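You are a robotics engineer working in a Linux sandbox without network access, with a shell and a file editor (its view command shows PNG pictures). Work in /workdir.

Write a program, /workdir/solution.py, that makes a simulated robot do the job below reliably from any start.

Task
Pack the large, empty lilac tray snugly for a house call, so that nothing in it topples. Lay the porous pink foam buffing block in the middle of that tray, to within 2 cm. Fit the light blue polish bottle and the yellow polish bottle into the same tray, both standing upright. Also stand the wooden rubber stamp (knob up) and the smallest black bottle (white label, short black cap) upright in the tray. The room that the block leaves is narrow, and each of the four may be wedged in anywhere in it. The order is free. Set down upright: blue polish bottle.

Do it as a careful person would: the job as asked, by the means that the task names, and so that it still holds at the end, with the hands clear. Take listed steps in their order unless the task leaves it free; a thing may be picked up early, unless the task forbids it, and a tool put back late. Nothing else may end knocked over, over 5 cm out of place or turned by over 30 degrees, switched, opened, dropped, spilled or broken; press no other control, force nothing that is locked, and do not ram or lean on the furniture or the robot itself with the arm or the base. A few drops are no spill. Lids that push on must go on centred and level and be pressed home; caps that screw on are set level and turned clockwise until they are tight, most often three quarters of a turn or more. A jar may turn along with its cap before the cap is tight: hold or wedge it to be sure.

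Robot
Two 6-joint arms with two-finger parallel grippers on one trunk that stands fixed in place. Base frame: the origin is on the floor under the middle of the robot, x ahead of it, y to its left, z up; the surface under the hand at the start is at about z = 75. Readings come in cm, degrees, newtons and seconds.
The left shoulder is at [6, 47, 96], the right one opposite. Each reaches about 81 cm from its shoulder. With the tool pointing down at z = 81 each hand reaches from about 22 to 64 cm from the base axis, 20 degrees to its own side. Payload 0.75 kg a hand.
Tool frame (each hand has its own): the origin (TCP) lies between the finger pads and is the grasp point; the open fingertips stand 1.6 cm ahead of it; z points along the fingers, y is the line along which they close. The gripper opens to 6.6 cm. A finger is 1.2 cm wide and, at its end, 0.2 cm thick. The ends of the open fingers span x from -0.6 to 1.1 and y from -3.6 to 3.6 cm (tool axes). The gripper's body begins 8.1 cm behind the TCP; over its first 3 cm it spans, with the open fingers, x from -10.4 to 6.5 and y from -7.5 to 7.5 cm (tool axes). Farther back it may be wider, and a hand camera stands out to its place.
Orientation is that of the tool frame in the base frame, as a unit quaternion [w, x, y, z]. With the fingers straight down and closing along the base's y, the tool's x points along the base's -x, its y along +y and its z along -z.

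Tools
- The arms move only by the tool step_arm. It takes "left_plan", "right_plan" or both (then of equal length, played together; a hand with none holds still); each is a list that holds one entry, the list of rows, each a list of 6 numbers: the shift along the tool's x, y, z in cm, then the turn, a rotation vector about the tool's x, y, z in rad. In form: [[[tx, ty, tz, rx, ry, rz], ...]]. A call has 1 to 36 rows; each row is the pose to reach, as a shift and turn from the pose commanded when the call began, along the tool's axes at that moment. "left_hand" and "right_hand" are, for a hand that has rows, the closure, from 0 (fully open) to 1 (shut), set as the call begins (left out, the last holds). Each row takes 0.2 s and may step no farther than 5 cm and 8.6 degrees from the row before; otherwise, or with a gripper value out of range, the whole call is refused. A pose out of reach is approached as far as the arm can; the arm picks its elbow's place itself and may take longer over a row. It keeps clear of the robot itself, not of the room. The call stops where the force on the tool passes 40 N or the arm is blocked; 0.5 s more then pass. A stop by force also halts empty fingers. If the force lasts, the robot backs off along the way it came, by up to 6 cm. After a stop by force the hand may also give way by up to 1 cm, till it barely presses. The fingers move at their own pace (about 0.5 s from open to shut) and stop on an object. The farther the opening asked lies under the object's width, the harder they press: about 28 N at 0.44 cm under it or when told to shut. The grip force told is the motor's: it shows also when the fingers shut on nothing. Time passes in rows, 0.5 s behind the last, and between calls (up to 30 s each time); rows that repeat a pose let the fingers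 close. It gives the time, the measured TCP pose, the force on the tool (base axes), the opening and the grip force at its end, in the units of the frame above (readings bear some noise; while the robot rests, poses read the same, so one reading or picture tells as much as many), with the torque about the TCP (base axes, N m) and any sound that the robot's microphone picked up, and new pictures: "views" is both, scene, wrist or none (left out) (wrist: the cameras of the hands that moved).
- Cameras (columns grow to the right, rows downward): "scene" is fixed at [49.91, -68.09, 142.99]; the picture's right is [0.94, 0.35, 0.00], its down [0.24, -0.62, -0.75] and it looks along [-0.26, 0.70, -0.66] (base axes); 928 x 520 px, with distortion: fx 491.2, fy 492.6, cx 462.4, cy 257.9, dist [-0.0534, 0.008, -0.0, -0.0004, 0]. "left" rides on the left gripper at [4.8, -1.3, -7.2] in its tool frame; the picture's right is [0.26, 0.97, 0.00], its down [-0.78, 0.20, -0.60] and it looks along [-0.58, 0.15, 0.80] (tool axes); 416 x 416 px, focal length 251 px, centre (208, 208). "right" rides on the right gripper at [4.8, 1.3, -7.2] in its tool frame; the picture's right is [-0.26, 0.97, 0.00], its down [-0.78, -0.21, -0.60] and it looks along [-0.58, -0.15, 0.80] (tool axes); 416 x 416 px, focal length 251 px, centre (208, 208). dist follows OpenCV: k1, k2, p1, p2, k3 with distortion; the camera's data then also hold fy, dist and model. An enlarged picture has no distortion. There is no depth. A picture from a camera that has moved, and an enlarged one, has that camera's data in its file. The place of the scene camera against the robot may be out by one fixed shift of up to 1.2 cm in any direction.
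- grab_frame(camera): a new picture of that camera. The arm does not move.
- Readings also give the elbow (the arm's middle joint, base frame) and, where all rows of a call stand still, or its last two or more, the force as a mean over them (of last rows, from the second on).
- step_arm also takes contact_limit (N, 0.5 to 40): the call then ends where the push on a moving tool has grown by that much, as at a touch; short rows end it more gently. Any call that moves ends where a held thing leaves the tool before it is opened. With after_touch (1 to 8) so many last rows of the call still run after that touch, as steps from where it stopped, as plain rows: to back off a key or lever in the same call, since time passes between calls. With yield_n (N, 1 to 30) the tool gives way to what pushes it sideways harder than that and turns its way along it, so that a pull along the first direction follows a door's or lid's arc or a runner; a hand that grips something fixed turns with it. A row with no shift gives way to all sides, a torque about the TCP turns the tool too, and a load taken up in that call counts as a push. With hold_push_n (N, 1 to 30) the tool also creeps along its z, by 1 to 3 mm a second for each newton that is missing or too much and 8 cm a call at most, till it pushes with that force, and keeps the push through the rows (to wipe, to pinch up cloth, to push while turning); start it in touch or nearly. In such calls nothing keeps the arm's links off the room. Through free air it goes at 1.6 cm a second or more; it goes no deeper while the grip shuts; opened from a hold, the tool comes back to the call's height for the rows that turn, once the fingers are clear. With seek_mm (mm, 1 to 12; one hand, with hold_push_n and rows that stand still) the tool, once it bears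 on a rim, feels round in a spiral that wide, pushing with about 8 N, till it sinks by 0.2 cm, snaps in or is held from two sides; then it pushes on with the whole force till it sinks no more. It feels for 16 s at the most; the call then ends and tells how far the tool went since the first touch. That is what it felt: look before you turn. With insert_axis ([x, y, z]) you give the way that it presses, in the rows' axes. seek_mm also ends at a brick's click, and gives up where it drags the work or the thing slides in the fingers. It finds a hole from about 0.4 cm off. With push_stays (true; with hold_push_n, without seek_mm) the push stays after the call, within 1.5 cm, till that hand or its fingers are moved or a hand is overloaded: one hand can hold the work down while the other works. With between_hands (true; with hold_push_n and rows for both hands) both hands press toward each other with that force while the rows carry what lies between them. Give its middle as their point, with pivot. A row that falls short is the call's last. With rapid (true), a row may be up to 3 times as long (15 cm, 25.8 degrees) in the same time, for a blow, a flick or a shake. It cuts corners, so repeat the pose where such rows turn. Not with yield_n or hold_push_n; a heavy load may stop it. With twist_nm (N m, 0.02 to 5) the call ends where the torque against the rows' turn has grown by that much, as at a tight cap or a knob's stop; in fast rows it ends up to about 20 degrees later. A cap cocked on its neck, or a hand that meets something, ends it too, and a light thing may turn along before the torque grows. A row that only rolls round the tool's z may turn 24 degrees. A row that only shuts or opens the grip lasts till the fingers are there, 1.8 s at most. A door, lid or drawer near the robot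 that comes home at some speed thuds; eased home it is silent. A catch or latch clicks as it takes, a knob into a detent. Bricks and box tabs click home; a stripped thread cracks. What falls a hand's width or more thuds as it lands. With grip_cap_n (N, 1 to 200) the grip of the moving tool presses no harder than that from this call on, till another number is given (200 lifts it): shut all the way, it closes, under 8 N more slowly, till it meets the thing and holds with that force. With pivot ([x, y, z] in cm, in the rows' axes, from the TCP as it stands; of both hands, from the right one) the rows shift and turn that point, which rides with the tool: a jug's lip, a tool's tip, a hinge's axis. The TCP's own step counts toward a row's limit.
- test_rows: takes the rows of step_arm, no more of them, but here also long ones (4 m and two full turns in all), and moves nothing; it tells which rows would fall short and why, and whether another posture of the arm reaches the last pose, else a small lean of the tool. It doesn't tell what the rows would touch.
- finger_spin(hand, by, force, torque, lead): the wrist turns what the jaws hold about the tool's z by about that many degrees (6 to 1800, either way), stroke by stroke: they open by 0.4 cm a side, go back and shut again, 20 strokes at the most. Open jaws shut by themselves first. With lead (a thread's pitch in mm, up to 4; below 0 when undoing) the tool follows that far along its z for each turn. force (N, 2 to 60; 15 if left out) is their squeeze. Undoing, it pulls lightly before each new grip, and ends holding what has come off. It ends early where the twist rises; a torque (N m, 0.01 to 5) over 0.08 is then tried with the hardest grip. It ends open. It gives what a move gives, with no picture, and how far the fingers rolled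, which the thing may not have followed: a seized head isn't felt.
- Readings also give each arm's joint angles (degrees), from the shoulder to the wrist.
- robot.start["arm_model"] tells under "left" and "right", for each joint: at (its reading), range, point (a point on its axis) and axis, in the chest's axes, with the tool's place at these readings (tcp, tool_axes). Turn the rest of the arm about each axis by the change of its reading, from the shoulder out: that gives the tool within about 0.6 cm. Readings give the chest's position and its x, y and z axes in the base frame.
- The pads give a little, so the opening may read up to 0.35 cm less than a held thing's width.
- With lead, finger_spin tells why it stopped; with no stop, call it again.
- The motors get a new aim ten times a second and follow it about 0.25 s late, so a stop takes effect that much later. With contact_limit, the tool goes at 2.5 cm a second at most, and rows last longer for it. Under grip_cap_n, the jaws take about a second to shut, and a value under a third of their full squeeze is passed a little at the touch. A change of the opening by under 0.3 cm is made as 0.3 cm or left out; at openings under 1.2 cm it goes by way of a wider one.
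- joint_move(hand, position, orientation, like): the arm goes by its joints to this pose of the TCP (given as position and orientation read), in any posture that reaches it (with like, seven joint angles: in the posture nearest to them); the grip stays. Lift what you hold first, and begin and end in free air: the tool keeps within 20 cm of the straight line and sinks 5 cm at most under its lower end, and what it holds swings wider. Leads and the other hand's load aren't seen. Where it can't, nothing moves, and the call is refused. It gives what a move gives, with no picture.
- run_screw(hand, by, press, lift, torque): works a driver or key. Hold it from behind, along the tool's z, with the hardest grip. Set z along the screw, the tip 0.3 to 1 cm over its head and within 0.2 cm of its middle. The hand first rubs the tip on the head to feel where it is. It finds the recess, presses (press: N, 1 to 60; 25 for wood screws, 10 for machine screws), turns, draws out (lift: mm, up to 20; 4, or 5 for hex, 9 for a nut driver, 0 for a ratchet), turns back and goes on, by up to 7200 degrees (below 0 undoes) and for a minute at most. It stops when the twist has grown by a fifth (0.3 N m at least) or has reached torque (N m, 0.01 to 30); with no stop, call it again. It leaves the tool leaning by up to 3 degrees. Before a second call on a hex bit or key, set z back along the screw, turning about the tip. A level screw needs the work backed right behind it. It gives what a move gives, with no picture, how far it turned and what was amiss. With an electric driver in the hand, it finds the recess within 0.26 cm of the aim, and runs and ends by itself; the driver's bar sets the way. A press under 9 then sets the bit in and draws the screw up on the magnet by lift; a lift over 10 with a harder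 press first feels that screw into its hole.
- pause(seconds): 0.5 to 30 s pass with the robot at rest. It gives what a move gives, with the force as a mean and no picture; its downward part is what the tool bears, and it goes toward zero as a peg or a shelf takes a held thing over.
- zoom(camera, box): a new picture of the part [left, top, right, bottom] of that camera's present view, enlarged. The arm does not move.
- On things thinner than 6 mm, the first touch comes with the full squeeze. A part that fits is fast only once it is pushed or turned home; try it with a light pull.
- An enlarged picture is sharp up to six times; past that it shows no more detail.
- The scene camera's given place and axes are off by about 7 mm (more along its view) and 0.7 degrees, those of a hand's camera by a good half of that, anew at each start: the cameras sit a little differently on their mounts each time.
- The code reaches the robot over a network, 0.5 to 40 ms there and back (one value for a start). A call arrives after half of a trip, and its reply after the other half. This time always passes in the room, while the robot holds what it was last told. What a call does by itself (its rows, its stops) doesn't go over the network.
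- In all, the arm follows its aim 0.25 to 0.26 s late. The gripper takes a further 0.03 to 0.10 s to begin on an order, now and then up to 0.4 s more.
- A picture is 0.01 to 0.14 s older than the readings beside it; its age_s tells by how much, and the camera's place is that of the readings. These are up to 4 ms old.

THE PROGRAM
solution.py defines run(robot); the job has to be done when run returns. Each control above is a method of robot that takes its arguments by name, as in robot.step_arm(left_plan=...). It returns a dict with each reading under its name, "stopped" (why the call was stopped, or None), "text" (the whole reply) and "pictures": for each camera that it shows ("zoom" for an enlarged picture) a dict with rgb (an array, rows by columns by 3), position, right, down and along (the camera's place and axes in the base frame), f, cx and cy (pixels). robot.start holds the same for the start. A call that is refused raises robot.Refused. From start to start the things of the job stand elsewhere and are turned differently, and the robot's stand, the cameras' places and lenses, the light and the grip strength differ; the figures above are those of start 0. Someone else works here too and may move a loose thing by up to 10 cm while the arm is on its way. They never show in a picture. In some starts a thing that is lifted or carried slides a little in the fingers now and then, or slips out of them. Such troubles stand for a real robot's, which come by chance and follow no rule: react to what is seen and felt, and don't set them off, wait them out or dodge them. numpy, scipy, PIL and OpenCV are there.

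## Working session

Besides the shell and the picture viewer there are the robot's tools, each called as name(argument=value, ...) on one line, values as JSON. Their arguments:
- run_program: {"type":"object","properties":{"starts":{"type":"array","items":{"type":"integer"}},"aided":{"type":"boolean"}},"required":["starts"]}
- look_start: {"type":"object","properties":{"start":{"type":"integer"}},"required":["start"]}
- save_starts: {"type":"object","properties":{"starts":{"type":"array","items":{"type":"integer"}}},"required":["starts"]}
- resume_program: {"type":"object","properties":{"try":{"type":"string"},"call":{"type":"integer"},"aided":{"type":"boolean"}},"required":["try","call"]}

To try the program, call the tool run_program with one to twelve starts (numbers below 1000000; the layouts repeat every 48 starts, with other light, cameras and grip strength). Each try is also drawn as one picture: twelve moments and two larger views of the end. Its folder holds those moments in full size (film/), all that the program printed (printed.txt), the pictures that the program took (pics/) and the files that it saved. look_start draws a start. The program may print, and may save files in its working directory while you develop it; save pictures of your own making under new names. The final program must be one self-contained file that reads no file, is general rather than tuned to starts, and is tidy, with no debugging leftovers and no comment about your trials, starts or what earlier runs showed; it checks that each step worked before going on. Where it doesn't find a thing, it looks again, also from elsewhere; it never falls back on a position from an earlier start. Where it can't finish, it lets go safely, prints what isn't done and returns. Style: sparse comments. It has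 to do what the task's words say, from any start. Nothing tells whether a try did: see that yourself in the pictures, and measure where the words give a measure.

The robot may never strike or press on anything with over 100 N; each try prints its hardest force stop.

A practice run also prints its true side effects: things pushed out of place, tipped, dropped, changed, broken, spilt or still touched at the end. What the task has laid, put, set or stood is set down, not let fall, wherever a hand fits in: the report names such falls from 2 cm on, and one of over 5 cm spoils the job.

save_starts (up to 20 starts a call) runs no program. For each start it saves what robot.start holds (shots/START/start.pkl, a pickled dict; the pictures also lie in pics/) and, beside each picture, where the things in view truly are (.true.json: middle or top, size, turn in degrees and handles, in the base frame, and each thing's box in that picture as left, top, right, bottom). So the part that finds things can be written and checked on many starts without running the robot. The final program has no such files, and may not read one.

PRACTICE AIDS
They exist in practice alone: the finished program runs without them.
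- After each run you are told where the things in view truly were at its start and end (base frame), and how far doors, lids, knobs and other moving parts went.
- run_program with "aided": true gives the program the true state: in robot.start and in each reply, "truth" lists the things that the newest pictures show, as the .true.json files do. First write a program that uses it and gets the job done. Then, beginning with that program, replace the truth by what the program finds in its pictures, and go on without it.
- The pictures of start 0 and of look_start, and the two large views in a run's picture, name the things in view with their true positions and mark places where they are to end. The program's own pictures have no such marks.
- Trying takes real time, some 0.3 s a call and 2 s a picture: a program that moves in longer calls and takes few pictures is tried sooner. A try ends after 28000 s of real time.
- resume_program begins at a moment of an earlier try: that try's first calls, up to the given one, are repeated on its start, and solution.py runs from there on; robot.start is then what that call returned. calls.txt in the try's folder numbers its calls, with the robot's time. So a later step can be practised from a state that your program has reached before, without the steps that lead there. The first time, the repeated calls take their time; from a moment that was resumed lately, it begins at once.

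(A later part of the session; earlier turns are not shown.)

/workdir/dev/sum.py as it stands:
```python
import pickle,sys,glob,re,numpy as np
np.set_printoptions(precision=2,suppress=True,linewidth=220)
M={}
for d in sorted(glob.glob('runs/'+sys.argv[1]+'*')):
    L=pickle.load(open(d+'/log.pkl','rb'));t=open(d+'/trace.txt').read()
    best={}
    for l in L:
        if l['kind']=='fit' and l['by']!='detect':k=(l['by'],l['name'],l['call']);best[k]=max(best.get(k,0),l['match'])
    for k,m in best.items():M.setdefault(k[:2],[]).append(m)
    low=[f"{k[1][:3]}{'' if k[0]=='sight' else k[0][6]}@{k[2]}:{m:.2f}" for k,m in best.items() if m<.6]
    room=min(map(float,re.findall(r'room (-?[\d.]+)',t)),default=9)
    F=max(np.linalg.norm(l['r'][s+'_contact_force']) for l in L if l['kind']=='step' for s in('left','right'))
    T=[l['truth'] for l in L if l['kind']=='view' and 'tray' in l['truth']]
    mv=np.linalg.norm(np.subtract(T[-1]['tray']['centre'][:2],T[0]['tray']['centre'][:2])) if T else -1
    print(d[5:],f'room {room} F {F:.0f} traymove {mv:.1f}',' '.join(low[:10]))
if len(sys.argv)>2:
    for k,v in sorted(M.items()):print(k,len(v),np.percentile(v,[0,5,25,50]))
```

run_program(starts=[1984,29569,22011,84439,34850,83537,74762,67998,74082,340], aided=true)

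```text
start 1984: the program ran to its end; ended at 300 s after 194 calls; force stops 0; side effects: none; picture: runs/027_start1984/film.png
truly, at the start (base frame, cm): buffing block middle [38.1, -17.5, 76.2], turned 0.0 degrees; swab tray top [30.6, -5.6, 75.4], turned 50.0 degrees; primer bottle middle [32.0, 22.0, 77.4], turned -90.0 degrees; rubber stamp middle [32.3, -28.2, 78.3], turned 43.0 degrees; sky polish bottle middle [40.0, 13.0, 77.4], turned -90.0 degrees; lemon polish bottle middle [40.0, -23.0, 77.4], turned -90.0 degrees; lemon brush cap middle [40.0, -23.0, 78.9], turned -90.0 degrees; sky brush cap middle [40.0, 13.0, 78.9], turned -90.0 degrees; primer brush cap middle [32.0, 22.0, 78.7], turned -90.0 degrees; swab tray middle [30.6, -5.6, 75.9], turned 50.0 degrees; practice nail middle [50.5, -26.5, 78.6], turned 0.0 degrees; practice nail middle [51.1, -31.7, 78.6], turned 0.0 degrees; practice nail middle [50.5, -36.9, 78.6], turned 0.0 degrees; gold nail stand middle [50.5, -26.5, 76.8], turned 0.0 degrees; silver nail stand middle [51.1, -31.7, 76.8], turned 0.0 degrees; pink nail stand middle [50.5, -36.9, 76.8], turned 0.0 degrees
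truly, at the end (base frame, cm): buffing block middle [31.6, -5.9, 76.6], turned 39.0 degrees; swab tray top [30.7, -5.5, 75.4], turned 50.0 degrees; primer bottle middle [30.5, -10.3, 77.8], turned -43.0 degrees; rubber stamp middle [26.4, -6.5, 78.7], turned 51.0 degrees; sky polish bottle middle [28.8, -4.3, 77.8], turned -86.0 degrees; lemon polish bottle middle [31.4, -1.8, 77.8], turned -104.0 degrees; practice nail middle [50.5, -36.9, 78.6], turned 0.0 degrees; practice nail middle [51.1, -42.1, 78.6], turned 0.0 degrees; practice nail middle [51.1, -31.7, 78.6], turned 0.0 degrees; pink nail stand middle [50.5, -36.9, 76.8], turned 0.0 degrees; practice nail middle [50.5, -26.5, 78.6], turned 0.0 degrees; black nail stand middle [51.1, -42.1, 76.8], turned 0.0 degrees; silver nail stand middle [51.1, -31.7, 76.8], turned 0.0 degrees; primer brush cap middle [30.5, -10.3, 79.1], turned -43.0 degrees; gold nail stand middle [50.5, -26.5, 76.8], turned 0.0 degrees; emery board middle [48.8, -59.5, 75.2], turned -88.0 degrees
All five things are in the tray.
[194] END real 504s

start 29569: the program ran to its end; ended at 432 s after 284 calls; force stops 0; side effects: none; picture: runs/027_start29569/film.png
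truly, at the start (base frame, cm): buffing block middle [29.5, -1.4, 76.2], turned 0.0 degrees; swab tray top [43.3, 11.1, 75.4], turned 173.0 degrees; primer bottle middle [37.0, 32.0, 77.4], turned -90.0 degrees; rubber stamp middle [41.8, -31.9, 78.3], turned -74.0 degrees; sky polish bottle middle [45.0, 23.0, 77.4], turned -90.0 degrees; lemon polish bottle middle [45.0, -13.0, 77.4], turned -90.0 degrees; lemon brush cap middle [45.0, -13.0, 78.9], turned -90.0 degrees; practice nail middle [55.5, -16.5, 78.6], turned 0.0 degrees; swab tray middle [43.3, 11.1, 75.9], turned 173.0 degrees; sky brush cap middle [45.0, 23.0, 78.9], turned -90.0 degrees; primer brush cap middle [37.0, 32.0, 78.7], turned -90.0 degrees; gold nail stand middle [55.5, -16.5, 76.8], turned 0.0 degrees; practice nail middle [56.1, -21.7, 78.6], turned 0.0 degrees; silver nail stand middle [56.1, -21.7, 76.8], turned 0.0 degrees; practice nail middle [55.5, -26.9, 78.6], turned 0.0 degrees; pink nail stand middle [55.5, -26.9, 76.8], turned 0.0 degrees
truly, at the end (base frame, cm): buffing block middle [43.2, 10.1, 76.6], turned -19.0 degrees; swab tray top [43.3, 11.1, 75.4], turned 173.0 degrees; primer bottle middle [39.4, 8.5, 77.8], turned -168.0 degrees; rubber stamp middle [40.3, 13.9, 78.7], turned -9.0 degrees; sky polish bottle middle [43.4, 13.3, 77.8], turned -118.0 degrees; lemon polish bottle middle [47.1, 12.2, 77.8], turned -20.0 degrees; ninety second button middle [57.0, 44.0, 85.0], slid to -0.0 (shut 0.0, open 0.2); sixty second button middle [57.0, 48.0, 85.0], slid to -0.0 (shut 0.0, open 0.2); thirty second button middle [57.0, 52.0, 85.0], slid to -0.0 (shut 0.0, open 0.2); sky brush cap middle [43.4, 13.3, 79.3], turned -118.0 degrees; practice nail middle [56.1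, -32.1, 78.6], turned 0.0 degrees; practice nail middle [55.5, -26.9, 78.6], turned 0.0 degrees; emery board middle [53.8, -49.5, 75.2], turned -88.0 degrees; primer brush cap middle [39.4, 8.5, 79.1], turned -168.0 degrees; lemon brush cap middle [47.1, 12.2, 79.3], turned -20.0 degrees; black nail stand middle [56.1, -32.1, 76.8], turned 0.0 degrees
truly, parts that move: ninety second button slides from 0 (shut) to 2 (open) mm: -0 at the start, -0 to -0 on the way, -0 at the end; sixty second button slides from 0 (shut) to 2 (open) mm: -0 at the start, -0 to -0 on the way, -0 at the end; thirty second button slides from 0 (shut) to 2 (open) mm: -0 at the start, -0 to -0 on the way, -0 at the end; rhinestone box lid turns from 0 (shut) to 115 (open) degrees: -0 at the start, -0 to -0 on the way, -0 at the end
Trying again: the left arm was stopped: stopped in row 6 (left hand): the held thing left the tool; the commanded pose is now the measured one
All five things are in the tray.
[284] END real 675s

start 22011: the program ran to its end; ended at 279 s after 179 calls; force stops 0; side effects: none; picture: runs/027_start22011/film.png
truly, at the start (base frame, cm): buffing block middle [33.4, -11.6, 76.2], turned 0.0 degrees; swab tray top [27.4, -0.3, 75.4], turned -78.0 degrees; primer bottle middle [32.0, 22.0, 77.4], turned -90.0 degrees; rubber stamp middle [32.3, -29.6, 78.3], turned -156.0 degrees; sky polish bottle middle [40.0, 13.0, 77.4], turned -90.0 degrees; lemon polish bottle middle [40.0, -23.0, 77.4], turned -90.0 degrees; sky brush cap middle [40.0, 13.0, 78.9], turned -90.0 degrees; primer brush cap middle [32.0, 22.0, 78.7], turned -90.0 degrees; lemon brush cap middle [40.0, -23.0, 78.9], turned -90.0 degrees; swab tray middle [27.4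, -0.3, 75.9], turned -78.0 degrees; practice nail middle [50.5, -26.5, 78.6], turned 0.0 degrees; practice nail middle [51.1, -31.7, 78.6], turned 0.0 degrees; gold nail stand middle [50.5, -26.5, 76.8], turned 0.0 degrees; practice nail middle [50.5, -36.9, 78.6], turned 0.0 degrees; silver nail stand middle [51.1, -31.7, 76.8], turned 0.0 degrees; quilted arm rest middle [60.8, -1.6, 77.2]
truly, at the end (base frame, cm): buffing block middle [28.5, -0.2, 76.6], turned 114.0 degrees; swab tray top [27.5, -0.3, 75.4], turned -78.0 degrees; primer bottle middle [29.3, 3.9, 77.8], turned -118.0 degrees; rubber stamp middle [24.1, 2.4, 78.7], turned -78.0 degrees; sky polish bottle middle [25.1, -0.7, 77.8], turned -103.0 degrees; lemon polish bottle middle [26.5, -3.9, 77.8], turned -35.0 degrees; practice nail middle [50.5, -36.9, 78.6], turned 0.0 degrees; practice nail middle [51.1, -42.1, 78.6], turned 0.0 degrees; practice nail middle [51.1, -31.7, 78.6], turned 0.0 degrees; pink nail stand middle [50.5, -36.9, 76.8], turned 0.0 degrees; practice nail middle [50.5, -26.5, 78.6], turned 0.0 degrees; black nail stand middle [51.1, -42.1, 76.8], turned 0.0 degrees; silver nail stand middle [51.1, -31.7, 76.8], turned 0.0 degrees; gold nail stand middle [50.5, -26.5, 76.8], turned 0.0 degrees; emery board middle [48.8, -59.5, 75.2], turned -88.0 degrees; primer brush cap middle [29.3, 3.9, 79.1], turned -118.0 degrees
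truly, parts that move: sixty second button slides from 0 (shut) to 2 (open) mm: -0 at the start, -0 to -0 on the way, -0 at the end; ninety second button slides from 0 (shut) to 2 (open) mm: -0 at the start, -0 to -0 on the way, -0 at the end; filter drawer slides from 0 (shut) to 125 (open) mm: -0 at the start, -0 to -0 on the way, -0 at the end
All five things are in the tray.
[179] END real 483s

start 84439: the program ran to its end; ended at 345 s after 193 calls; force stops 0; side effects: none; picture: runs/027_start84439/film.png
truly, at the start (base frame, cm): buffing block middle [31.4, -14.1, 76.2], turned 0.0 degrees; swab tray top [32.0, 2.7, 75.4], turned -114.0 degrees; primer bottle middle [32.0, 22.0, 77.4], turned -90.0 degrees; rubber stamp middle [25.0, -21.9, 78.3], turned -5.0 degrees; sky polish bottle middle [40.0, 13.0, 77.4], turned -90.0 degrees; lemon polish bottle middle [40.0, -23.0, 77.4], turned -90.0 degrees; lemon brush cap middle [40.0, -23.0, 78.9], turned -90.0 degrees; primer brush cap middle [32.0, 22.0, 78.7], turned -90.0 degrees; sky brush cap middle [40.0, 13.0, 78.9], turned -90.0 degrees; practice nail middle [50.5, -26.5, 78.6], turned 0.0 degrees; swab tray middle [32.0, 2.7, 75.9], turned -114.0 degrees; gold nail stand middle [50.5, -26.5, 76.8], turned 0.0 degrees; practice nail middle [51.1, -31.7, 78.6], turned 0.0 degrees; silver nail stand middle [51.1, -31.7, 76.8], turned 0.0 degrees; practice nail middle [50.5, -36.9, 78.6], turned 0.0 degrees; pink nail stand middle [50.5, -36.9, 76.8], turned 0.0 degrees
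truly, at the end (base frame, cm): buffing block middle [33.3, 2.5, 76.6], turned 78.0 degrees; swab tray top [32.1, 2.8, 75.4], turned -114.0 degrees; primer bottle middle [36.7, 5.1, 77.8], turned -84.0 degrees; rubber stamp middle [31.2, 7.0, 78.7], turned -114.0 degrees; sky polish bottle middle [30.1, 3.7, 77.8], turned -116.0 degrees; lemon polish bottle middle [29.6, 0.5, 77.8], turned -75.0 degrees; practice nail middle [50.5, -36.9, 78.6], turned 0.0 degrees; practice nail middle [51.1, -42.1, 78.6], turned 0.0 degrees; practice nail middle [51.1, -31.7, 78.6], turned 0.0 degrees; pink nail stand middle [50.5, -36.9, 76.8], turned 0.0 degrees; practice nail middle [50.5, -26.5, 78.6], turned 0.0 degrees; black nail stand middle [51.1, -42.1, 76.8], turned 0.0 degrees; silver nail stand middle [51.1, -31.7, 76.8], turned 0.0 degrees; gel curing lamp middle [57.5, 38.0, 80.0], turned -90.0 degrees; gold nail stand middle [50.5, -26.5, 76.8], turned 0.0 degrees; emery board middle [48.8, -59.5, 75.2], turned -88.0 degrees
truly, parts that move: thirty second button slides from 0 (shut) to 2 (open) mm: -0 at the start, -0 to -0 on the way, -0 at the end; sixty second button slides from 0 (shut) to 2 (open) mm: -0 at the start, -0 to -0 on the way, -0 at the end; ninety second button slides from 0 (shut) to 2 (open) mm: -0 at the start, -0 to -0 on the way, -0 at the end
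All five things are in the tray.
[193] END real 607s

start 34850: the program ran to its end; ended at 386 s after 233 calls; force stops 0; side effects: none; picture: runs/027_start34850/film.png
truly, at the start (base frame, cm): buffing block middle [26.8, -4.1, 76.2], turned 0.0 degrees; swab tray top [38.5, 9.9, 75.4], turned 171.0 degrees; primer bottle middle [32.0, 32.0, 77.4], turned -90.0 degrees; rubber stamp middle [29.8, -20.7, 78.3], turned 19.0 degrees; sky polish bottle middle [40.0, 23.0, 77.4], turned -90.0 degrees; lemon polish bottle middle [40.0, -13.0, 77.4], turned -90.0 degrees; primer brush cap middle [32.0, 32.0, 78.7], turned -90.0 degrees; sky brush cap middle [40.0, 23.0, 78.9], turned -90.0 degrees; ninety second button middle [52.0, 44.0, 85.0], slid to -0.0 (shut 0.0, open 0.2); lemon brush cap middle [40.0, -13.0, 78.9], turned -90.0 degrees; swab tray middle [38.5, 9.9, 75.9], turned 171.0 degrees; gel curing lamp middle [57.5, 48.0, 80.0], turned -90.0 degrees; practice nail middle [50.5, -16.5, 78.6], turned 0.0 degrees; practice nail middle [51.1, -21.7, 78.6], turned 0.0 degrees; gold nail stand middle [50.5, -16.5, 76.8], turned 0.0 degrees; quilted arm rest middle [60.8, 8.4, 77.2]
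truly, at the end (base frame, cm): buffing block middle [38.3, 9.0, 76.6], turned -21.0 degrees; swab tray top [38.5, 9.9, 75.4], turned 171.0 degrees; primer bottle middle [34.5, 7.7, 77.8], turned -94.0 degrees; rubber stamp middle [35.4, 13.1, 78.7], turned 81.0 degrees; sky polish bottle middle [38.7, 12.2, 77.8], turned -107.0 degrees; lemon polish bottle middle [42.3, 11.2, 77.8], turned -25.0 degrees; practice nail middle [51.1, -32.1, 78.6], turned 0.0 degrees; practice nail middle [50.5, -26.9, 78.6], turned 0.0 degrees; emery board middle [48.8, -49.5, 75.2], turned -88.0 degrees; black nail stand middle [51.1, -32.1, 76.8], turned 0.0 degrees; sky brush cap middle [38.7, 12.2, 79.3], turned -107.0 degrees; pink nail stand middle [50.5, -26.9, 76.8], turned 0.0 degrees; practice nail middle [51.1, -21.7, 78.6], turned 0.0 degrees; lemon brush cap middle [42.3, 11.2, 79.3], turned -25.0 degrees; primer brush cap middle [34.5, 7.7, 79.1], turned -94.0 degrees; silver nail stand middle [51.1, -21.7, 76.8], turned 0.0 degrees
truly, parts that move: ninety second button slides from 0 (shut) to 2 (open) mm: -0 at the start, -0 to -0 on the way, -0 at the end
All five things are in the tray.
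[233] END real 668s

start 83537: the program ran to its end; ended at 336 s after 216 calls; force stops 0; side effects: none; picture: runs/027_start83537/film.png
truly, at the start (base frame, cm): buffing block middle [25.6, -23.8, 76.2], turned 0.0 degrees; swab tray top [38.8, -4.2, 75.4], turned 99.0 degrees; primer bottle middle [32.0, 22.0, 77.4], turned -90.0 degrees; rubber stamp middle [39.4, -37.5, 78.3], turned 112.0 degrees; sky polish bottle middle [40.0, 13.0, 77.4], turned -90.0 degrees; lemon polish bottle middle [40.0, -23.0, 77.4], turned -90.0 degrees; sky brush cap middle [40.0, 13.0, 78.9], turned -90.0 degrees; primer brush cap middle [32.0, 22.0, 78.7], turned -90.0 degrees; lemon brush cap middle [40.0, -23.0, 78.9], turned -90.0 degrees; swab tray middle [38.8, -4.2, 75.9], turned 99.0 degrees; practice nail middle [50.5, -26.5, 78.6], turned 0.0 degrees; ninety second button middle [52.0, 34.0, 85.0], slid to -0.0 (shut 0.0, open 0.2); practice nail middle [51.1, -31.7, 78.6], turned 0.0 degrees; gold nail stand middle [50.5, -26.5, 76.8], turned 0.0 degrees; sixty second button middle [52.0, 38.0, 85.0], slid to -0.0 (shut 0.0, open 0.2); practice nail middle [50.5, -36.9, 78.6], turned 0.0 degrees
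truly, at the end (base frame, cm): buffing block middle [40.0, -3.8, 76.6], turned -93.0 degrees; swab tray top [38.9, -4.1, 75.4], turned 100.0 degrees; primer bottle middle [42.5, -7.3, 77.8], turned -143.0 degrees; rubber stamp middle [36.9, -8.3, 78.7], turned -170.0 degrees; sky polish bottle middle [36.9, -5.1, 77.8], turned -109.0 degrees; lemon polish bottle middle [36.9, -1.1, 77.8], turned -68.0 degrees; thirty second button middle [52.0, 42.0, 85.0], slid to -0.0 (shut 0.0, open 0.2); sixty second button middle [52.0, 38.0, 85.0], slid to -0.0 (shut 0.0, open 0.2); ninety second button middle [52.0, 34.0, 85.0], slid to -0.0 (shut 0.0, open 0.2); practice nail middle [50.5, -36.9, 78.6], turned 0.0 degrees; practice nail middle [51.1, -42.1, 78.6], turned 0.0 degrees; practice nail middle [51.1, -31.7, 78.6], turned 0.0 degrees; pink nail stand middle [50.5, -36.9, 76.8], turned 0.0 degrees; black nail stand middle [51.1, -42.1, 76.8], turned 0.0 degrees; practice nail middle [50.5, -26.5, 78.6], turned 0.0 degrees; silver nail stand middle [51.1, -31.7, 76.8], turned 0.0 degrees
truly, parts that move: ninety second button slides from 0 (shut) to 2 (open) mm: -0 at the start, -0 to -0 on the way, -0 at the end; sixty second button slides from 0 (shut) to 2 (open) mm: -0 at the start, -0 to -0 on the way, -0 at the end; thirty second button slides from 0 (shut) to 2 (open) mm: -0 at the start, -0 to -0 on the way, -0 at the end; rhinestone box lid turns from 0 (shut) to 115 (open) degrees: -0 at the start, -0 to -0 on the way, -0 at the end
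All five things are in the tray.
[216] END real 555s

start 74762: the program ran to its end; ended at 368 s after 227 calls; force stops 0; side effects: none; picture: runs/027_start74762/film.png
truly, at the start (base frame, cm): buffing block middle [33.0, -11.1, 76.2], turned 0.0 degrees; swab tray top [43.3, -0.4, 75.4], turned -6.0 degrees; primer bottle middle [32.0, 22.0, 77.4], turned -90.0 degrees; rubber stamp middle [34.4, -22.2, 78.3], turned 16.0 degrees; sky polish bottle middle [40.0, 13.0, 77.4], turned -90.0 degrees; lemon polish bottle middle [40.0, -23.0, 77.4], turned -90.0 degrees; lemon brush cap middle [40.0, -23.0, 78.9], turned -90.0 degrees; sky brush cap middle [40.0, 13.0, 78.9], turned -90.0 degrees; primer brush cap middle [32.0, 22.0, 78.7], turned -90.0 degrees; practice nail middle [50.5, -26.5, 78.6], turned 0.0 degrees; swab tray middle [43.3, -0.4, 75.9], turned -6.0 degrees; gold nail stand middle [50.5, -26.5, 76.8], turned 0.0 degrees; practice nail middle [51.1, -31.7, 78.6], turned 0.0 degrees; silver nail stand middle [51.1, -31.7, 76.8], turned 0.0 degrees; pink nail stand middle [50.5, -36.9, 76.8], turned 0.0 degrees; quilted arm rest middle [60.8, -1.6, 77.2]
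truly, at the end (base frame, cm): buffing block middle [43.6, -1.3, 76.6], turned -17.0 degrees; swab tray top [43.5, -0.3, 75.4], turned -6.0 degrees; primer bottle middle [39.4, -2.7, 77.8], turned -157.0 degrees; rubber stamp middle [40.4, 2.9, 78.7], turned 84.0 degrees; sky polish bottle middle [43.7, 2.1, 77.8], turned -112.0 degrees; lemon polish bottle middle [47.2, 1.0, 77.8], turned -4.0 degrees; sixty second button middle [52.0, 38.0, 85.0], slid to -0.0 (shut 0.0, open 0.2); thirty second button middle [52.0, 42.0, 85.0], slid to -0.0 (shut 0.0, open 0.2); ninety second button middle [52.0, 34.0, 85.0], slid to -0.0 (shut 0.0, open 0.2); practice nail middle [50.5, -36.9, 78.6], turned 0.0 degrees; practice nail middle [51.1, -42.1, 78.6], turned 0.0 degrees; practice nail middle [51.1, -31.7, 78.6], turned 0.0 degrees; pink nail stand middle [50.5, -36.9, 76.8], turned 0.0 degrees; black nail stand middle [51.1, -42.1, 76.8], turned 0.0 degrees; practice nail middle [50.5, -26.5, 78.6], turned 0.0 degrees; silver nail stand middle [51.1, -31.7, 76.8], turned 0.0 degrees
truly, parts that move: ninety second button slides from 0 (shut) to 2 (open) mm: -0 at the start, -0 to -0 on the way, -0 at the end; sixty second button slides from 0 (shut) to 2 (open) mm: -0 at the start, -0 to -0 on the way, -0 at the end; thirty second button slides from 0 (shut) to 2 (open) mm: -0 at the start, -0 to -0 on the way, -0 at the end; rhinestone box lid turns from 0 (shut) to 115 (open) degrees: -0 at the start, -0 to -0 on the way, -0 at the end; filter drawer slides from 0 (shut) to 125 (open) mm: 0 at the start, 0 to 0 on the way, 0 at the end
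All five things are in the tray.
[227] END real 607s

start 67998: the program ran to its end; ended at 325 s after 194 calls; force stops 0; side effects: none; picture: runs/027_start67998/film.png
truly, at the start (base frame, cm): buffing block middle [30.0, -11.4, 76.2], turned 0.0 degrees; swab tray top [30.7, -3.8, 75.4], turned -2.0 degrees; primer bottle middle [32.0, 32.0, 77.4], turned -90.0 degrees; rubber stamp middle [36.3, -32.2, 78.3], turned 82.0 degrees; sky polish bottle middle [40.0, 23.0, 77.4], turned -90.0 degrees; lemon polish bottle middle [40.0, -13.0, 77.4], turned -90.0 degrees; lemon brush cap middle [40.0, -13.0, 78.9], turned -90.0 degrees; sky brush cap middle [40.0, 23.0, 78.9], turned -90.0 degrees; swab tray middle [30.7, -3.8, 75.9], turned -2.0 degrees; practice nail middle [50.5, -16.5, 78.6], turned 0.0 degrees; practice nail middle [51.1, -21.7, 78.6], turned 0.0 degrees; primer brush cap middle [32.0, 32.0, 78.7], turned -90.0 degrees; practice nail middle [50.5, -26.9, 78.6], turned 0.0 degrees; gold nail stand middle [50.5, -16.5, 76.8], turned 0.0 degrees; silver nail stand middle [51.1, -21.7, 76.8], turned 0.0 degrees; practice nail middle [51.1, -32.1, 78.6], turned 0.0 degrees
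truly, at the end (base frame, cm): buffing block middle [30.9, -2.8, 76.6], turned 11.0 degrees; swab tray top [30.7, -3.8, 75.4], turned -2.0 degrees; primer bottle middle [27.3, -1.2, 77.8], turned 166.0 degrees; rubber stamp middle [27.1, -6.3, 78.7], turned 87.0 degrees; sky polish bottle middle [30.6, -6.5, 77.8], turned -73.0 degrees; lemon polish bottle middle [34.0, -5.5, 77.8], turned -92.0 degrees; practice nail middle [51.1, -32.1, 78.6], turned 0.0 degrees; practice nail middle [50.5, -26.9, 78.6], turned 0.0 degrees; emery board middle [48.8, -49.5, 75.2], turned -88.0 degrees; black nail stand middle [51.1, -32.1, 76.8], turned 0.0 degrees; pink nail stand middle [50.5, -26.9, 76.8], turned 0.0 degrees; practice nail middle [51.1, -21.7, 78.6], turned 0.0 degrees; sky brush cap middle [30.6, -6.5, 79.3], turned -73.0 degrees; silver nail stand middle [51.1, -21.7, 76.8], turned 0.0 degrees; practice nail middle [50.5, -16.5, 78.6], turned 0.0 degrees; lemon brush cap middle [34.0, -5.5, 79.3], turned -92.0 degrees
truly, parts that move: ninety second button slides from 0 (shut) to 2 (open) mm: -0 at the start, -0 to -0 on the way, -0 at the end; rhinestone box lid turns from 0 (shut) to 115 (open) degrees: -0 at the start, -0 to -0 on the way, -0 at the end; sixty second button slides from 0 (shut) to 2 (open) mm: -0 at the start, -0 to -0 on the way, -0 at the end; thirty second button slides from 0 (shut) to 2 (open) mm: -0 at the start, -0 to -0 on the way, -0 at the end
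All five things are in the tray.
[194] END real 553s

start 74082: the program ran to its end; ended at 373 s after 233 calls; force stops 0; side effects: none; picture: runs/027_start74082/film.png
truly, at the start (base frame, cm): buffing block middle [39.7, -9.8, 76.2], turned 0.0 degrees; swab tray top [45.5, 3.9, 75.4], turned 86.0 degrees; primer bottle middle [37.0, 27.0, 77.4], turned -90.0 degrees; rubber stamp middle [31.3, -27.9, 78.3], turned 92.0 degrees; sky polish bottle middle [45.0, 18.0, 77.4], turned -90.0 degrees; lemon polish bottle middle [45.0, -18.0, 77.4], turned -90.0 degrees; lemon brush cap middle [45.0, -18.0, 78.9], turned -90.0 degrees; swab tray middle [45.5, 3.9, 75.9], turned 86.0 degrees; practice nail middle [55.5, -21.5, 78.6], turned 0.0 degrees; sky brush cap middle [45.0, 18.0, 78.9], turned -90.0 degrees; gold nail stand middle [55.5, -21.5, 76.8], turned 0.0 degrees; primer brush cap middle [37.0, 27.0, 78.7], turned -90.0 degrees; practice nail middle [56.1, -26.7, 78.6], turned 0.0 degrees; silver nail stand middle [56.1, -26.7, 76.8], turned 0.0 degrees; practice nail middle [55.5, -31.9, 78.6], turned 0.0 degrees; pink nail stand middle [55.5, -31.9, 76.8], turned 0.0 degrees
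truly, at the end (base frame, cm): buffing block middle [46.7, 3.5, 76.6], turned -83.0 degrees; swab tray top [45.6, 3.8, 75.4], turned 86.0 degrees; primer bottle middle [48.9, 7.2, 77.8], turned -52.0 degrees; rubber stamp middle [43.4, 7.4, 78.7], turned 174.0 degrees; sky polish bottle middle [43.5, 4.1, 77.8], turned -112.0 degrees; lemon polish bottle middle [43.8, 0.7, 77.8], turned -35.0 degrees; practice nail middle [56.1, -37.1, 78.6], turned 0.0 degrees; practice nail middle [55.5, -31.9, 78.6], turned 0.0 degrees; black nail stand middle [56.1, -37.1, 76.8], turned 0.0 degrees; practice nail middle [56.1, -26.7, 78.6], turned 0.0 degrees; pink nail stand middle [55.5, -31.9, 76.8], turned 0.0 degrees; emery board middle [53.8, -54.5, 75.2], turned -88.0 degrees; practice nail middle [55.5, -21.5, 78.6], turned 0.0 degrees; silver nail stand middle [56.1, -26.7, 76.8], turned 0.0 degrees; gold nail stand middle [55.5, -21.5, 76.8], turned 0.0 degrees
All five things are in the tray.
[233] END real 577s

start 340: the program ran to its end; ended at 397 s after 266 calls; force stops 0; side effects: none; picture: runs/027_start340/film.png
truly, at the start (base frame, cm): buffing block middle [31.6, -7.0, 76.2], turned 0.0 degrees; swab tray top [34.8, 6.0, 75.4], turned 28.0 degrees; primer bottle middle [37.0, 32.0, 77.4], turned -90.0 degrees; rubber stamp middle [39.5, -36.7, 78.3], turned -60.0 degrees; sky polish bottle middle [45.0, 23.0, 77.4], turned -90.0 degrees; lemon polish bottle middle [45.0, -13.0, 77.4], turned -90.0 degrees; sky brush cap middle [45.0, 23.0, 78.9], turned -90.0 degrees; primer brush cap middle [37.0, 32.0, 78.7], turned -90.0 degrees; lemon brush cap middle [45.0, -13.0, 78.9], turned -90.0 degrees; swab tray middle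 [34.8, 6.0, 75.9], turned 28.0 degrees; practice nail middle [55.5, -16.5, 78.6], turned 0.0 degrees; practice nail middle [56.1, -21.7, 78.6], turned 0.0 degrees; gold nail stand middle [55.5, -16.5, 76.8], turned 0.0 degrees; ninety second button middle [57.0, 44.0, 85.0], slid to -0.0 (shut 0.0, open 0.2); practice nail middle [55.5, -26.9, 78.6], turned 0.0 degrees; silver nail stand middle [56.1, -21.7, 76.8], turned 0.0 degrees
truly, at the end (base frame, cm): buffing block middle [35.5, 5.2, 76.6], turned 16.0 degrees; swab tray top [34.8, 6.0, 75.4], turned 27.0 degrees; primer bottle middle [32.9, 1.6, 77.8], turned -157.0 degrees; rubber stamp middle [30.6, 6.6, 78.7], turned 28.0 degrees; sky polish bottle middle [33.8, 7.9, 77.8], turned -110.0 degrees; lemon polish bottle middle [37.1, 8.9, 77.8], turned -143.0 degrees; ninety second button middle [57.0, 44.0, 85.0], slid to -0.0 (shut 0.0, open 0.2); sixty second button middle [57.0, 48.0, 85.0], slid to -0.0 (shut 0.0, open 0.2); thirty second button middle [57.0, 52.0, 85.0], slid to -0.0 (shut 0.0, open 0.2); practice nail middle [56.1, -32.1, 78.6], turned 0.0 degrees; practice nail middle [55.5, -26.9, 78.6], turned 0.0 degrees; lemon brush cap middle [37.1, 8.9, 79.3], turned -143.0 degrees; sky brush cap middle [33.8, 7.9, 79.3], turned -110.0 degrees; emery board middle [53.8, -49.5, 75.2], turned -88.0 degrees; black nail stand middle [56.1, -32.1, 76.8], turned 0.0 degrees; pink nail stand middle [55.5, -26.9, 76.8], turned 0.0 degrees
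truly, parts that move: ninety second button slides from 0 (shut) to 2 (open) mm: -0 at the start, -0 to -0 on the way, -0 at the end; sixty second button slides from 0 (shut) to 2 (open) mm: -0 at the start, -0 to -0 on the way, -0 at the end; thirty second button slides from 0 (shut) to 2 (open) mm: -0 at the start, -0 to -0 on the way, -0 at the end; rhinestone box lid turns from 0 (shut) to 115 (open) degrees: -0 at the start, -0 to -0 on the way, -0 at the end
All five things are in the tray.
[266] END real 648s
```

```bash
cd /workdir; export OMP_NUM_THREADS=1; python dev/sum.py 027 1; python dev/leanstat.py 027; grep -h -E "SHORT|TROUBLE" runs/027*/trace.txt | cut -c1-220; grep -c . runs/027*/trace.txt
```

```text
027_start1984 room 0.34 F 25 traymove 0.1 
027_start22011 room 0.3 F 22 traymove 0.1 
027_start29569 room 0.3 F 24 traymove 0.0 
027_start340 room 0.29 F 27 traymove 0.0 
027_start34850 room 0.31 F 28 traymove 0.0 
027_start67998 room 0.33 F 22 traymove 0.0 bufp@188:0.59
027_start74082 room 0.32 F 22 traymove 0.1 
027_start74762 room 0.32 F 31 traymove 0.2 
027_start83537 room 0.25 F 24 traymove 0.1 
027_start84439 room 0.23 F 24 traymove 0.1 stal@124:0.60 stal@129:0.55 stal@135:0.60 stal@137:0.56 stal@139:0.57 stal@141:0.58 stal@143:0.60 stal@147:0.56
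('calibrate', 'fingers') 40 [0.92 0.96 0.97 0.98]
('fit_filled', 'whole') 396 [0.67 0.71 0.78 0.82]
('sight', 'black bottle') 41 [0.81 0.83 0.86 0.88]
('sight', 'blue bottle') 31 [0.8  0.82 0.87 0.89]
('sight', 'buffing block') 39 [0.76 0.88 0.95 0.98]
('sight', 'stamp') 49 [0.62 0.69 0.72 0.76]
('sight', 'tray') 497 [0.82 0.91 0.96 0.98]
('sight', 'yellow bottle') 57 [0.83 0.86 0.89 0.9 ]
('sight_load', 'black bottle') 112 [0.71 0.73 0.77 0.81]
('sight_load', 'blue bottle') 103 [0.73 0.75 0.79 0.83]
('sight_load', 'buffing block') 115 [0.84 0.86 0.95 0.97]
('sight_load', 'stamp') 123 [0.55 0.6  0.65 0.7 ]
('sight_load', 'yellow bottle') 124 [0.75 0.78 0.84 0.87]
('sight_packed', 'black bottle') 20 [0.63 0.63 0.76 0.84]
('sight_packed', 'blue bottle') 154 [0.65 0.74 0.78 0.82]
('sight_packed', 'buffing block') 260 [0.59 0.67 0.81 0.88]
('sight_packed', 'stamp') 59 [0.64 0.65 0.71 0.76]
('sight_packed', 'yellow bottle') 82 [0.71 0.75 0.82 0.86]
buffing block 10 pick rot mean [ 1.1 -0.3] sd [1.  2.7] tray rot mean [-0.5 -0.1] sd [0.8 0.7] sum sd [0.9 2.8] true tilt [0 7 1 1 1]
blue bottle 10 pick rot mean [ 0.3 -0.4] sd [1.1 1.2] tray rot mean [-0.4  0.1] sd [0.7 0.6] sum sd [0.8 1.2] true tilt [4 5 1]
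yellow bottle 10 pick rot mean [0.2 0.3] sd [0.8 0.6] tray rot mean [ 0.3 -0.1] sd [0.5 0.6] sum sd [0.8 0.5] true tilt [5 5]
stamp 10 pick rot mean [-0.2  0.1] sd [1.3 1.1] tray rot mean [-0.2 -0.3] sd [1.4 0.7] sum sd [0.7 0.8] true tilt [0 8 2]
black bottle 10 pick rot mean [-1.  -0.2] sd [1.  0.8] tray rot mean [ 1.2 -1.1] sd [1.4 2.4] sum sd [0.6 2.5] true tilt [3 4 2 0 1]
027_start1984 [-0.1 -0.1] [-1.2 -0.6] 1 0.75 36
027_start22011 [-0.1  1.1] [ 0.6 -1.3] 1 0.75 48
027_start29569 [-0.3  0.5] [-0.4  0.3] 1 0.77 48
027_start340 [-0.2  0.5] [-1.  -0.9] 1 0.74 58
027_start34850 [0.7 0.3] [0.3 0.7] 1 0.74 48
027_start67998 [-1.7  0.3] [ 1.4 -0.1] 1 0.85 36
027_start74082 [-0.4 -0.8] [0.1 0.3] 1 0.76 57
027_start74762 [-0.2 -2.5] [-0.7  0.4] 2 0.82 67
027_start83537 [-2.6  0.3] [ 2.2 -0.6] 2 0.8 36
027_start84439 [2.8 1.5] [-3.3 -1.5] 1 0.66 58
[122   200s] TROUBLE the left arm was stopped: stopped in row 6 (left hand): the held thing left the tool; the commanded pose is now the measured one {'buf': ([43.2, 10.1, 76.6], 0), 'bla': ([37.0, 32.0, 77.4], 0), 'sta'
runs/027_start1984/trace.txt:376
runs/027_start22011/trace.txt:343
runs/027_start29569/trace.txt:482
runs/027_start340/trace.txt:514
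runs/027_start34850/trace.txt:421
runs/027_start67998/trace.txt:371
runs/027_start74082/trace.txt:408
runs/027_start74762/trace.txt:431
runs/027_start83537/trace.txt:399
runs/027_start84439/trace.txt:447
```

View /workdir/runs/027_start29569/film.png

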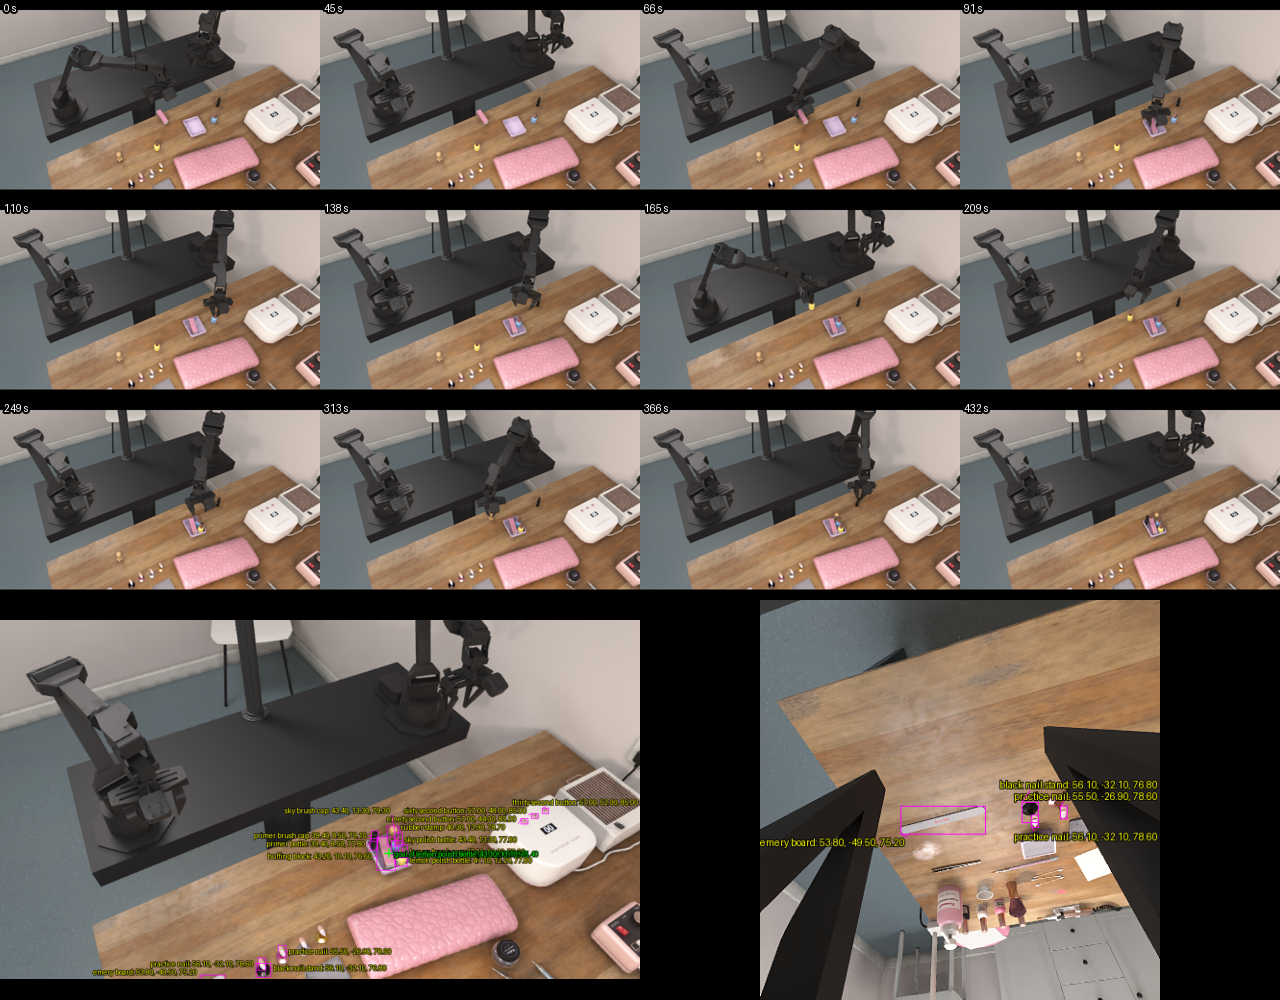

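```bash
cd /workdir; export OMP_NUM_THREADS=1; python dev/crop.py sta 027_start84439:124 027_start84439:129 027_start84439:137 027_start84439:147; sed -n '/PLAN stamp/,/packed stamp/p' runs/027_start84439/trace.txt | cut -c1-230 | head -70
```

```text
[113   186s] PLAN stamp right at [ 24.04 -21.51  75.  ] tilt 22 reach/roll [33.53  1.98] spot None there [52.89 -0.37]
[115   196s]   move r [ 28.71 -23.59  87.5 ] miss [0.02 0.22 0.39] w 6.61
[116   196s]    fit sight stamp m=0.69 n=114 d [ 1.44 -0.34 -0.28] rot [-2.1 -1.  -1.6]
[118   200s]   move r [ 25.09 -21.29  87.5 ] miss [ 0.13 -0.04 -0.  ] w 4.61
[119   202s]   move r [ 25.09 -21.29  84.2 ] miss [-0.18  0.09 -0.19] w 4.61
[120   202s]    fit sight stamp m=0.66 n=168 d [-0.31 -0.29 -0.02] rot [ 0.2 -0.2 -0.3]
[120   202s]    fit sight stamp m=0.66 n=168 d [-0.31 -0.28 -0.02] rot [ 0.3 -0.3 -0.5]
[121   205s]   move r [ 24.75 -21.62  80.27] miss [ 0.03 -0.01 -0.01] w 4.61
[122   205s]    fit sight stamp m=0.62 n=203 d [ 0.05 -0.12 -0.1 ] rot [-1.  -0.1 -0.7]
[122   205s]    fit sight stamp m=0.62 n=203 d [ 0.04 -0.13 -0.1 ] rot [-1.3 -0.2 -0.7]
[124   210s]    fit sight_load stamp m=0.59 n=185 d [-0.04 -0.02 -0.11] rot [ 0.3  0.2 -0.6]
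[124   210s]    fit slipped stamp m=0.60 n=186 d [-0.05 -0.07 -0.1 ] rot [ 0.8  0.1 -0.8]
[124   210s]    fit slipped stamp m=0.60 n=186 d [-0.36 -0.08 -0.84] rot [ 0.7  0.1 -0.8]
[124   210s]    fit slipped stamp m=0.59 n=186 d [-0.64 -0.11 -1.48] rot [ 0.8  0.  -1.2]
[124   210s]    fit slipped stamp m=0.60 n=186 d [-0.9  -0.11 -2.13] rot [ 0.8  0.  -0.9]
[124   210s]    fit slipped stamp m=0.47 n=172 d [-1.31 -0.25 -1.85] rot [ 0.2 -3.6 -0.7]
[125   215s]   move r [ 24.96 -21.71  85.2 ] miss [ 0.13 -0.13  0.1 ] w 1.91
[126   215s]    fit sight_load stamp m=0.59 n=187 d [ 0.01  0.   -0.02] rot [ 0.2 -0.3  0.1]
[126   215s]    fit slipped stamp m=0.60 n=188 d [-0.   -0.02 -0.02] rot [ 0.6 -0.5  0.1]
[126   215s]    fit slipped stamp m=0.60 n=189 d [-0.31 -0.03 -0.76] rot [ 0.5 -0.4  0.2]
[126   215s]    fit slipped stamp m=0.59 n=190 d [-0.57 -0.03 -1.41] rot [ 0.4 -0.4  0.3]
[126   215s]    fit slipped stamp m=0.59 n=190 d [-0.84 -0.04 -2.06] rot [ 0.4 -0.4  0.3]
[126   215s]    fit slipped stamp m=0.55 n=188 d [-1.13 -0.17 -2.61] rot [ 0.8 -1.7 -2.8]
[126   215s] PLAN stamp right at [ 25.11 -21.86  85.32] tilt 23 reach/roll None spot None there [52.79 -0.36]
[128   227s]   move r [25.71  0.84 85.6 ] miss [ 0.08 -0.15 -0.49] w 1.91
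[129   227s]    fit sight_load stamp m=0.55 n=184 d [-0.    0.    0.02] rot [0.1 0.3 0.7]
[129   227s]    fit slipped stamp m=0.55 n=184 d [-0.    0.    0.02] rot [0.1 0.4 1. ]
[129   227s]    fit slipped stamp m=0.54 n=177 d [-0.34 -0.07 -0.54] rot [0.6 0.5 1. ]
[129   227s]    fit slipped stamp m=0.54 n=187 d [-0.62 -0.21 -1.37] rot [ 1.8 -0.5 -0.8]
[129   227s]    fit slipped stamp m=0.54 n=188 d [-0.89 -0.23 -2.01] rot [ 1.7 -0.5 -0.8]
[129   227s]    fit slipped stamp m=0.41 n=175 d [ 0.92 -0.12  0.93] rot [ 0.6  4.1 -0.3]
[129   227s]    fit fit_filled whole m=0.80 n=224 d [-0.87  0.89  0.19] rot [3.1 1.7 0.5]
[129   227s]    fit sight tray m=0.98 d [-0.87  0.89  0.19] rot [3.2 1.7 0.5] doubt 0.060 0.005
[129   227s]    fit sight_packed buffing block m=0.73 n=61 d [-0.   -0.02 -0.  ] rot [ 0.  0. -0.]
[129   227s]    fit sight_packed yellow bottle m=0.85 n=66 d [-0.02 -0.03  0.  ] rot [-0.  0. -0.]
[129   227s]    room 0.27
[130   233s]   move r [31.26  6.89 85.2 ] miss [-0.23  0.01 -0.06] w 1.91
[131   233s]    fit sight_load stamp m=0.62 n=184 d [-0.01 -0.03  0.06] rot [ 0.1  0.  -0.6]
[131   233s]    fit slipped stamp m=0.62 n=184 d [-0.01 -0.04  0.06] rot [ 0.2 -0.1 -0.6]
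[131   233s]    fit slipped stamp m=0.62 n=182 d [-0.32 -0.05 -0.68] rot [ 0.3 -0.1 -0.6]
[131   233s]    fit slipped stamp m=0.62 n=183 d [-0.58 -0.05 -1.32] rot [ 0.2 -0.1 -0.7]
[131   233s]    fit slipped stamp m=0.61 n=181 d [-0.85 -0.05 -1.96] rot [ 0.1 -0.  -0.7]
[131   233s]    fit slipped stamp m=0.62 n=181 d [-1.08 -0.06 -2.52] rot [ 0.2 -0.1 -0.6]
[131   233s]    fit fit_filled whole m=0.67 n=171 d [-0.35  0.51  0.05] rot [ 0.   0.3 -0. ]
[131   233s]    fit sight tray m=0.99 d [-0.35  0.51  0.08] rot [0.  0.3 0.1] doubt 0.012 0.004
[131   233s]    fit sight_packed buffing block m=0.84 n=84 d [ 0.05 -0.03 -0.  ] rot [-0.  0.  0.]
[131   233s]    room 0.25
[132   238s]   move r [30.98  7.37 85.2 ] miss [ 0.17 -0.03  0.03] w 1.91
[133   238s]    fit sight_load stamp m=0.62 n=182 d [-0.01 -0.    0.03] rot [-0.  -0.1  0.1]
[133   238s]    fit fit_filled whole m=0.69 n=157 d [-0.01  0.   -0.02] rot [-0.  0. -0.]
[133   238s]    fit sight tray m=0.99 d [-0.02  0.01  0.01] rot [0.  0.  0.1] doubt 0.006 0.004
[133   238s]    fit sight_packed buffing block m=0.83 n=82 d [ 0.02 -0.01 -0.  ] rot [-0.   0.  -0.1]
[133   238s]    room 0.25
[134   240s]   move r [30.97  7.38 79.9 ] miss [ 0.01 -0.05 -0.05] w 1.91
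[135   240s]    fit sight_load stamp m=0.59 n=176 d [ 0.01 -0.01  0.09] rot [0.1 0.3 0.1]
[135   240s]    fit slipped stamp m=0.60 n=185 d [ 0.04  0.04 -0.1 ] rot [-0.5  0.3 -0.2]
[135   240s]    fit slipped stamp m=0.59 n=185 d [-0.27  0.04 -0.84] rot [-0.4  0.3  0. ]
[135   240s]    fit slipped stamp m=0.59 n=177 d [-0.57 -0.02 -1.29] rot [0.  0.3 0. ]
[135   240s]    fit slipped stamp m=0.60 n=185 d [-0.81  0.02 -2.12] rot [-0.4  0.3 -0. ]
[135   240s]    fit slipped stamp m=0.59 n=176 d [-1.06 -0.02 -2.49] rot [-0.4  0.5 -0.8]
[135   240s]    fit fit_filled whole m=0.70 n=266 d [-0.   -0.06 -0.06] rot [-0.2  0.1 -0.2]
[135   240s]    fit sight tray m=0.98 d [-0.02 -0.06 -0.05] rot [-0.2  0.1 -0.3] doubt 0.006 0.002
[135   240s]    fit sight_packed buffing block m=0.96 n=94 d [-0.01 -0.16  0.  ] rot [-0.  -0.   0.2]
[135   240s]    fit sight_packed blue bottle m=0.79 n=90 d [0.02 0.   0.  ] rot [ 0. -0. -0.]
[135   240s]    room 0.24
[136   246s]   move r [31.01  7.35 78.4 ] miss [-0.05 -0.03 -0.09] w 1.91
[137   246s]    fit sight_load stamp m=0.56 n=185 d [ 0.1   0.04 -0.2 ] rot [-0.1  1.   0.4]
[137   246s]    fit slipped stamp m=0.56 n=179 d [ 0.05 -0.01 -0.05] rot [-0.6  0.7 -1.6]
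[137   246s]    fit slipped stamp m=0.55 n=182 d [-0.26 -0.01 -0.79] rot [-0.4  0.6 -1.1]
[137   246s]    fit slipped stamp m=0.56 n=180 d [-0.54 -0.02 -1.43] rot [-0.5  0.5 -1.6]
```

View /tmp/a.png

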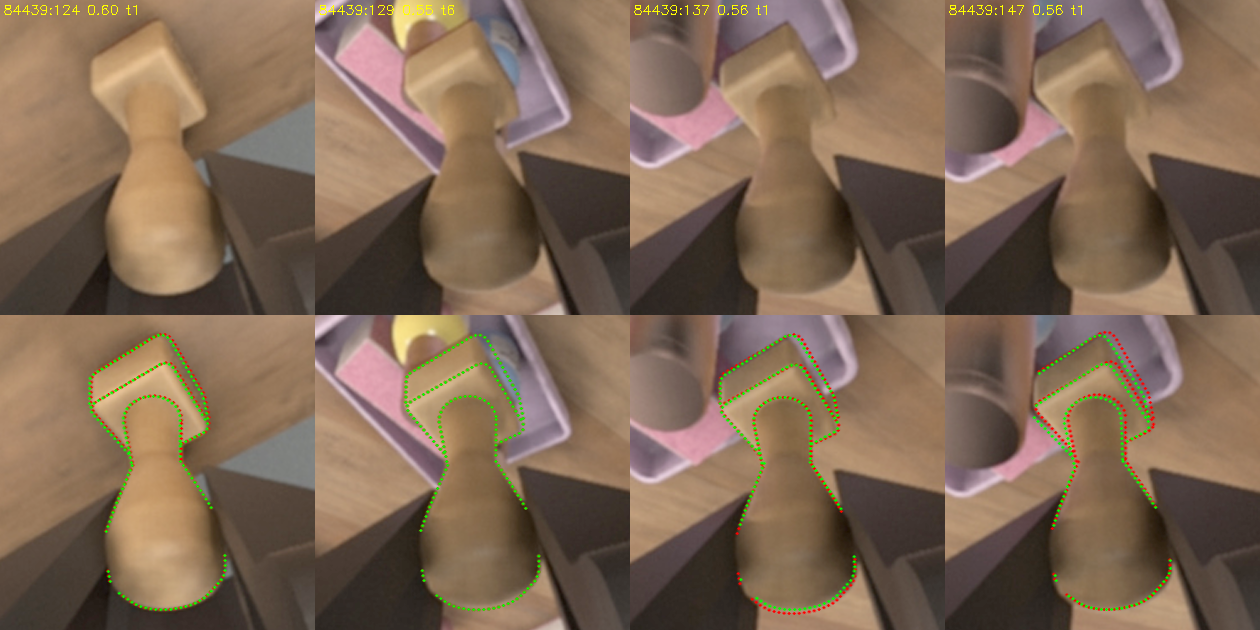

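```bash
cd /workdir; python - <<'E'
import random,glob,collections
c=collections.Counter(int(d.split('start')[1])%48 for d in glob.glob('runs/0[12]*') if int(d[5:8])>=18)
print(sorted(c.items()))
random.seed(77)
order=sorted(range(32),key=lambda k:(c[k],random.random()))
n=[k+48*random.randrange(20,2080) for k in order]
print(n[:12],n[12:24],n[24:])
E
```

```text
[(1, 2), (2, 2), (3, 3), (4, 1), (5, 3), (6, 2), (7, 4), (9, 2), (10, 3), (11, 3), (12, 7), (14, 1), (16, 3), (17, 4), (18, 1), (19, 1), (20, 3), (22, 1), (23, 1), (24, 2), (25, 5), (26, 2), (27, 4), (28, 2), (29, 2), (30, 1), (31, 2)]
[42632, 65637, 18192, 19599, 91645, 16542, 21892, 54398, 88386, 24839, 70051, 12022] [80424, 49706, 44018, 93793, 80140, 28134, 76521, 3485, 7855, 11204, 98405, 8698] [71344, 86019, 24107, 51291, 97063, 11969, 93673, 19644]
```

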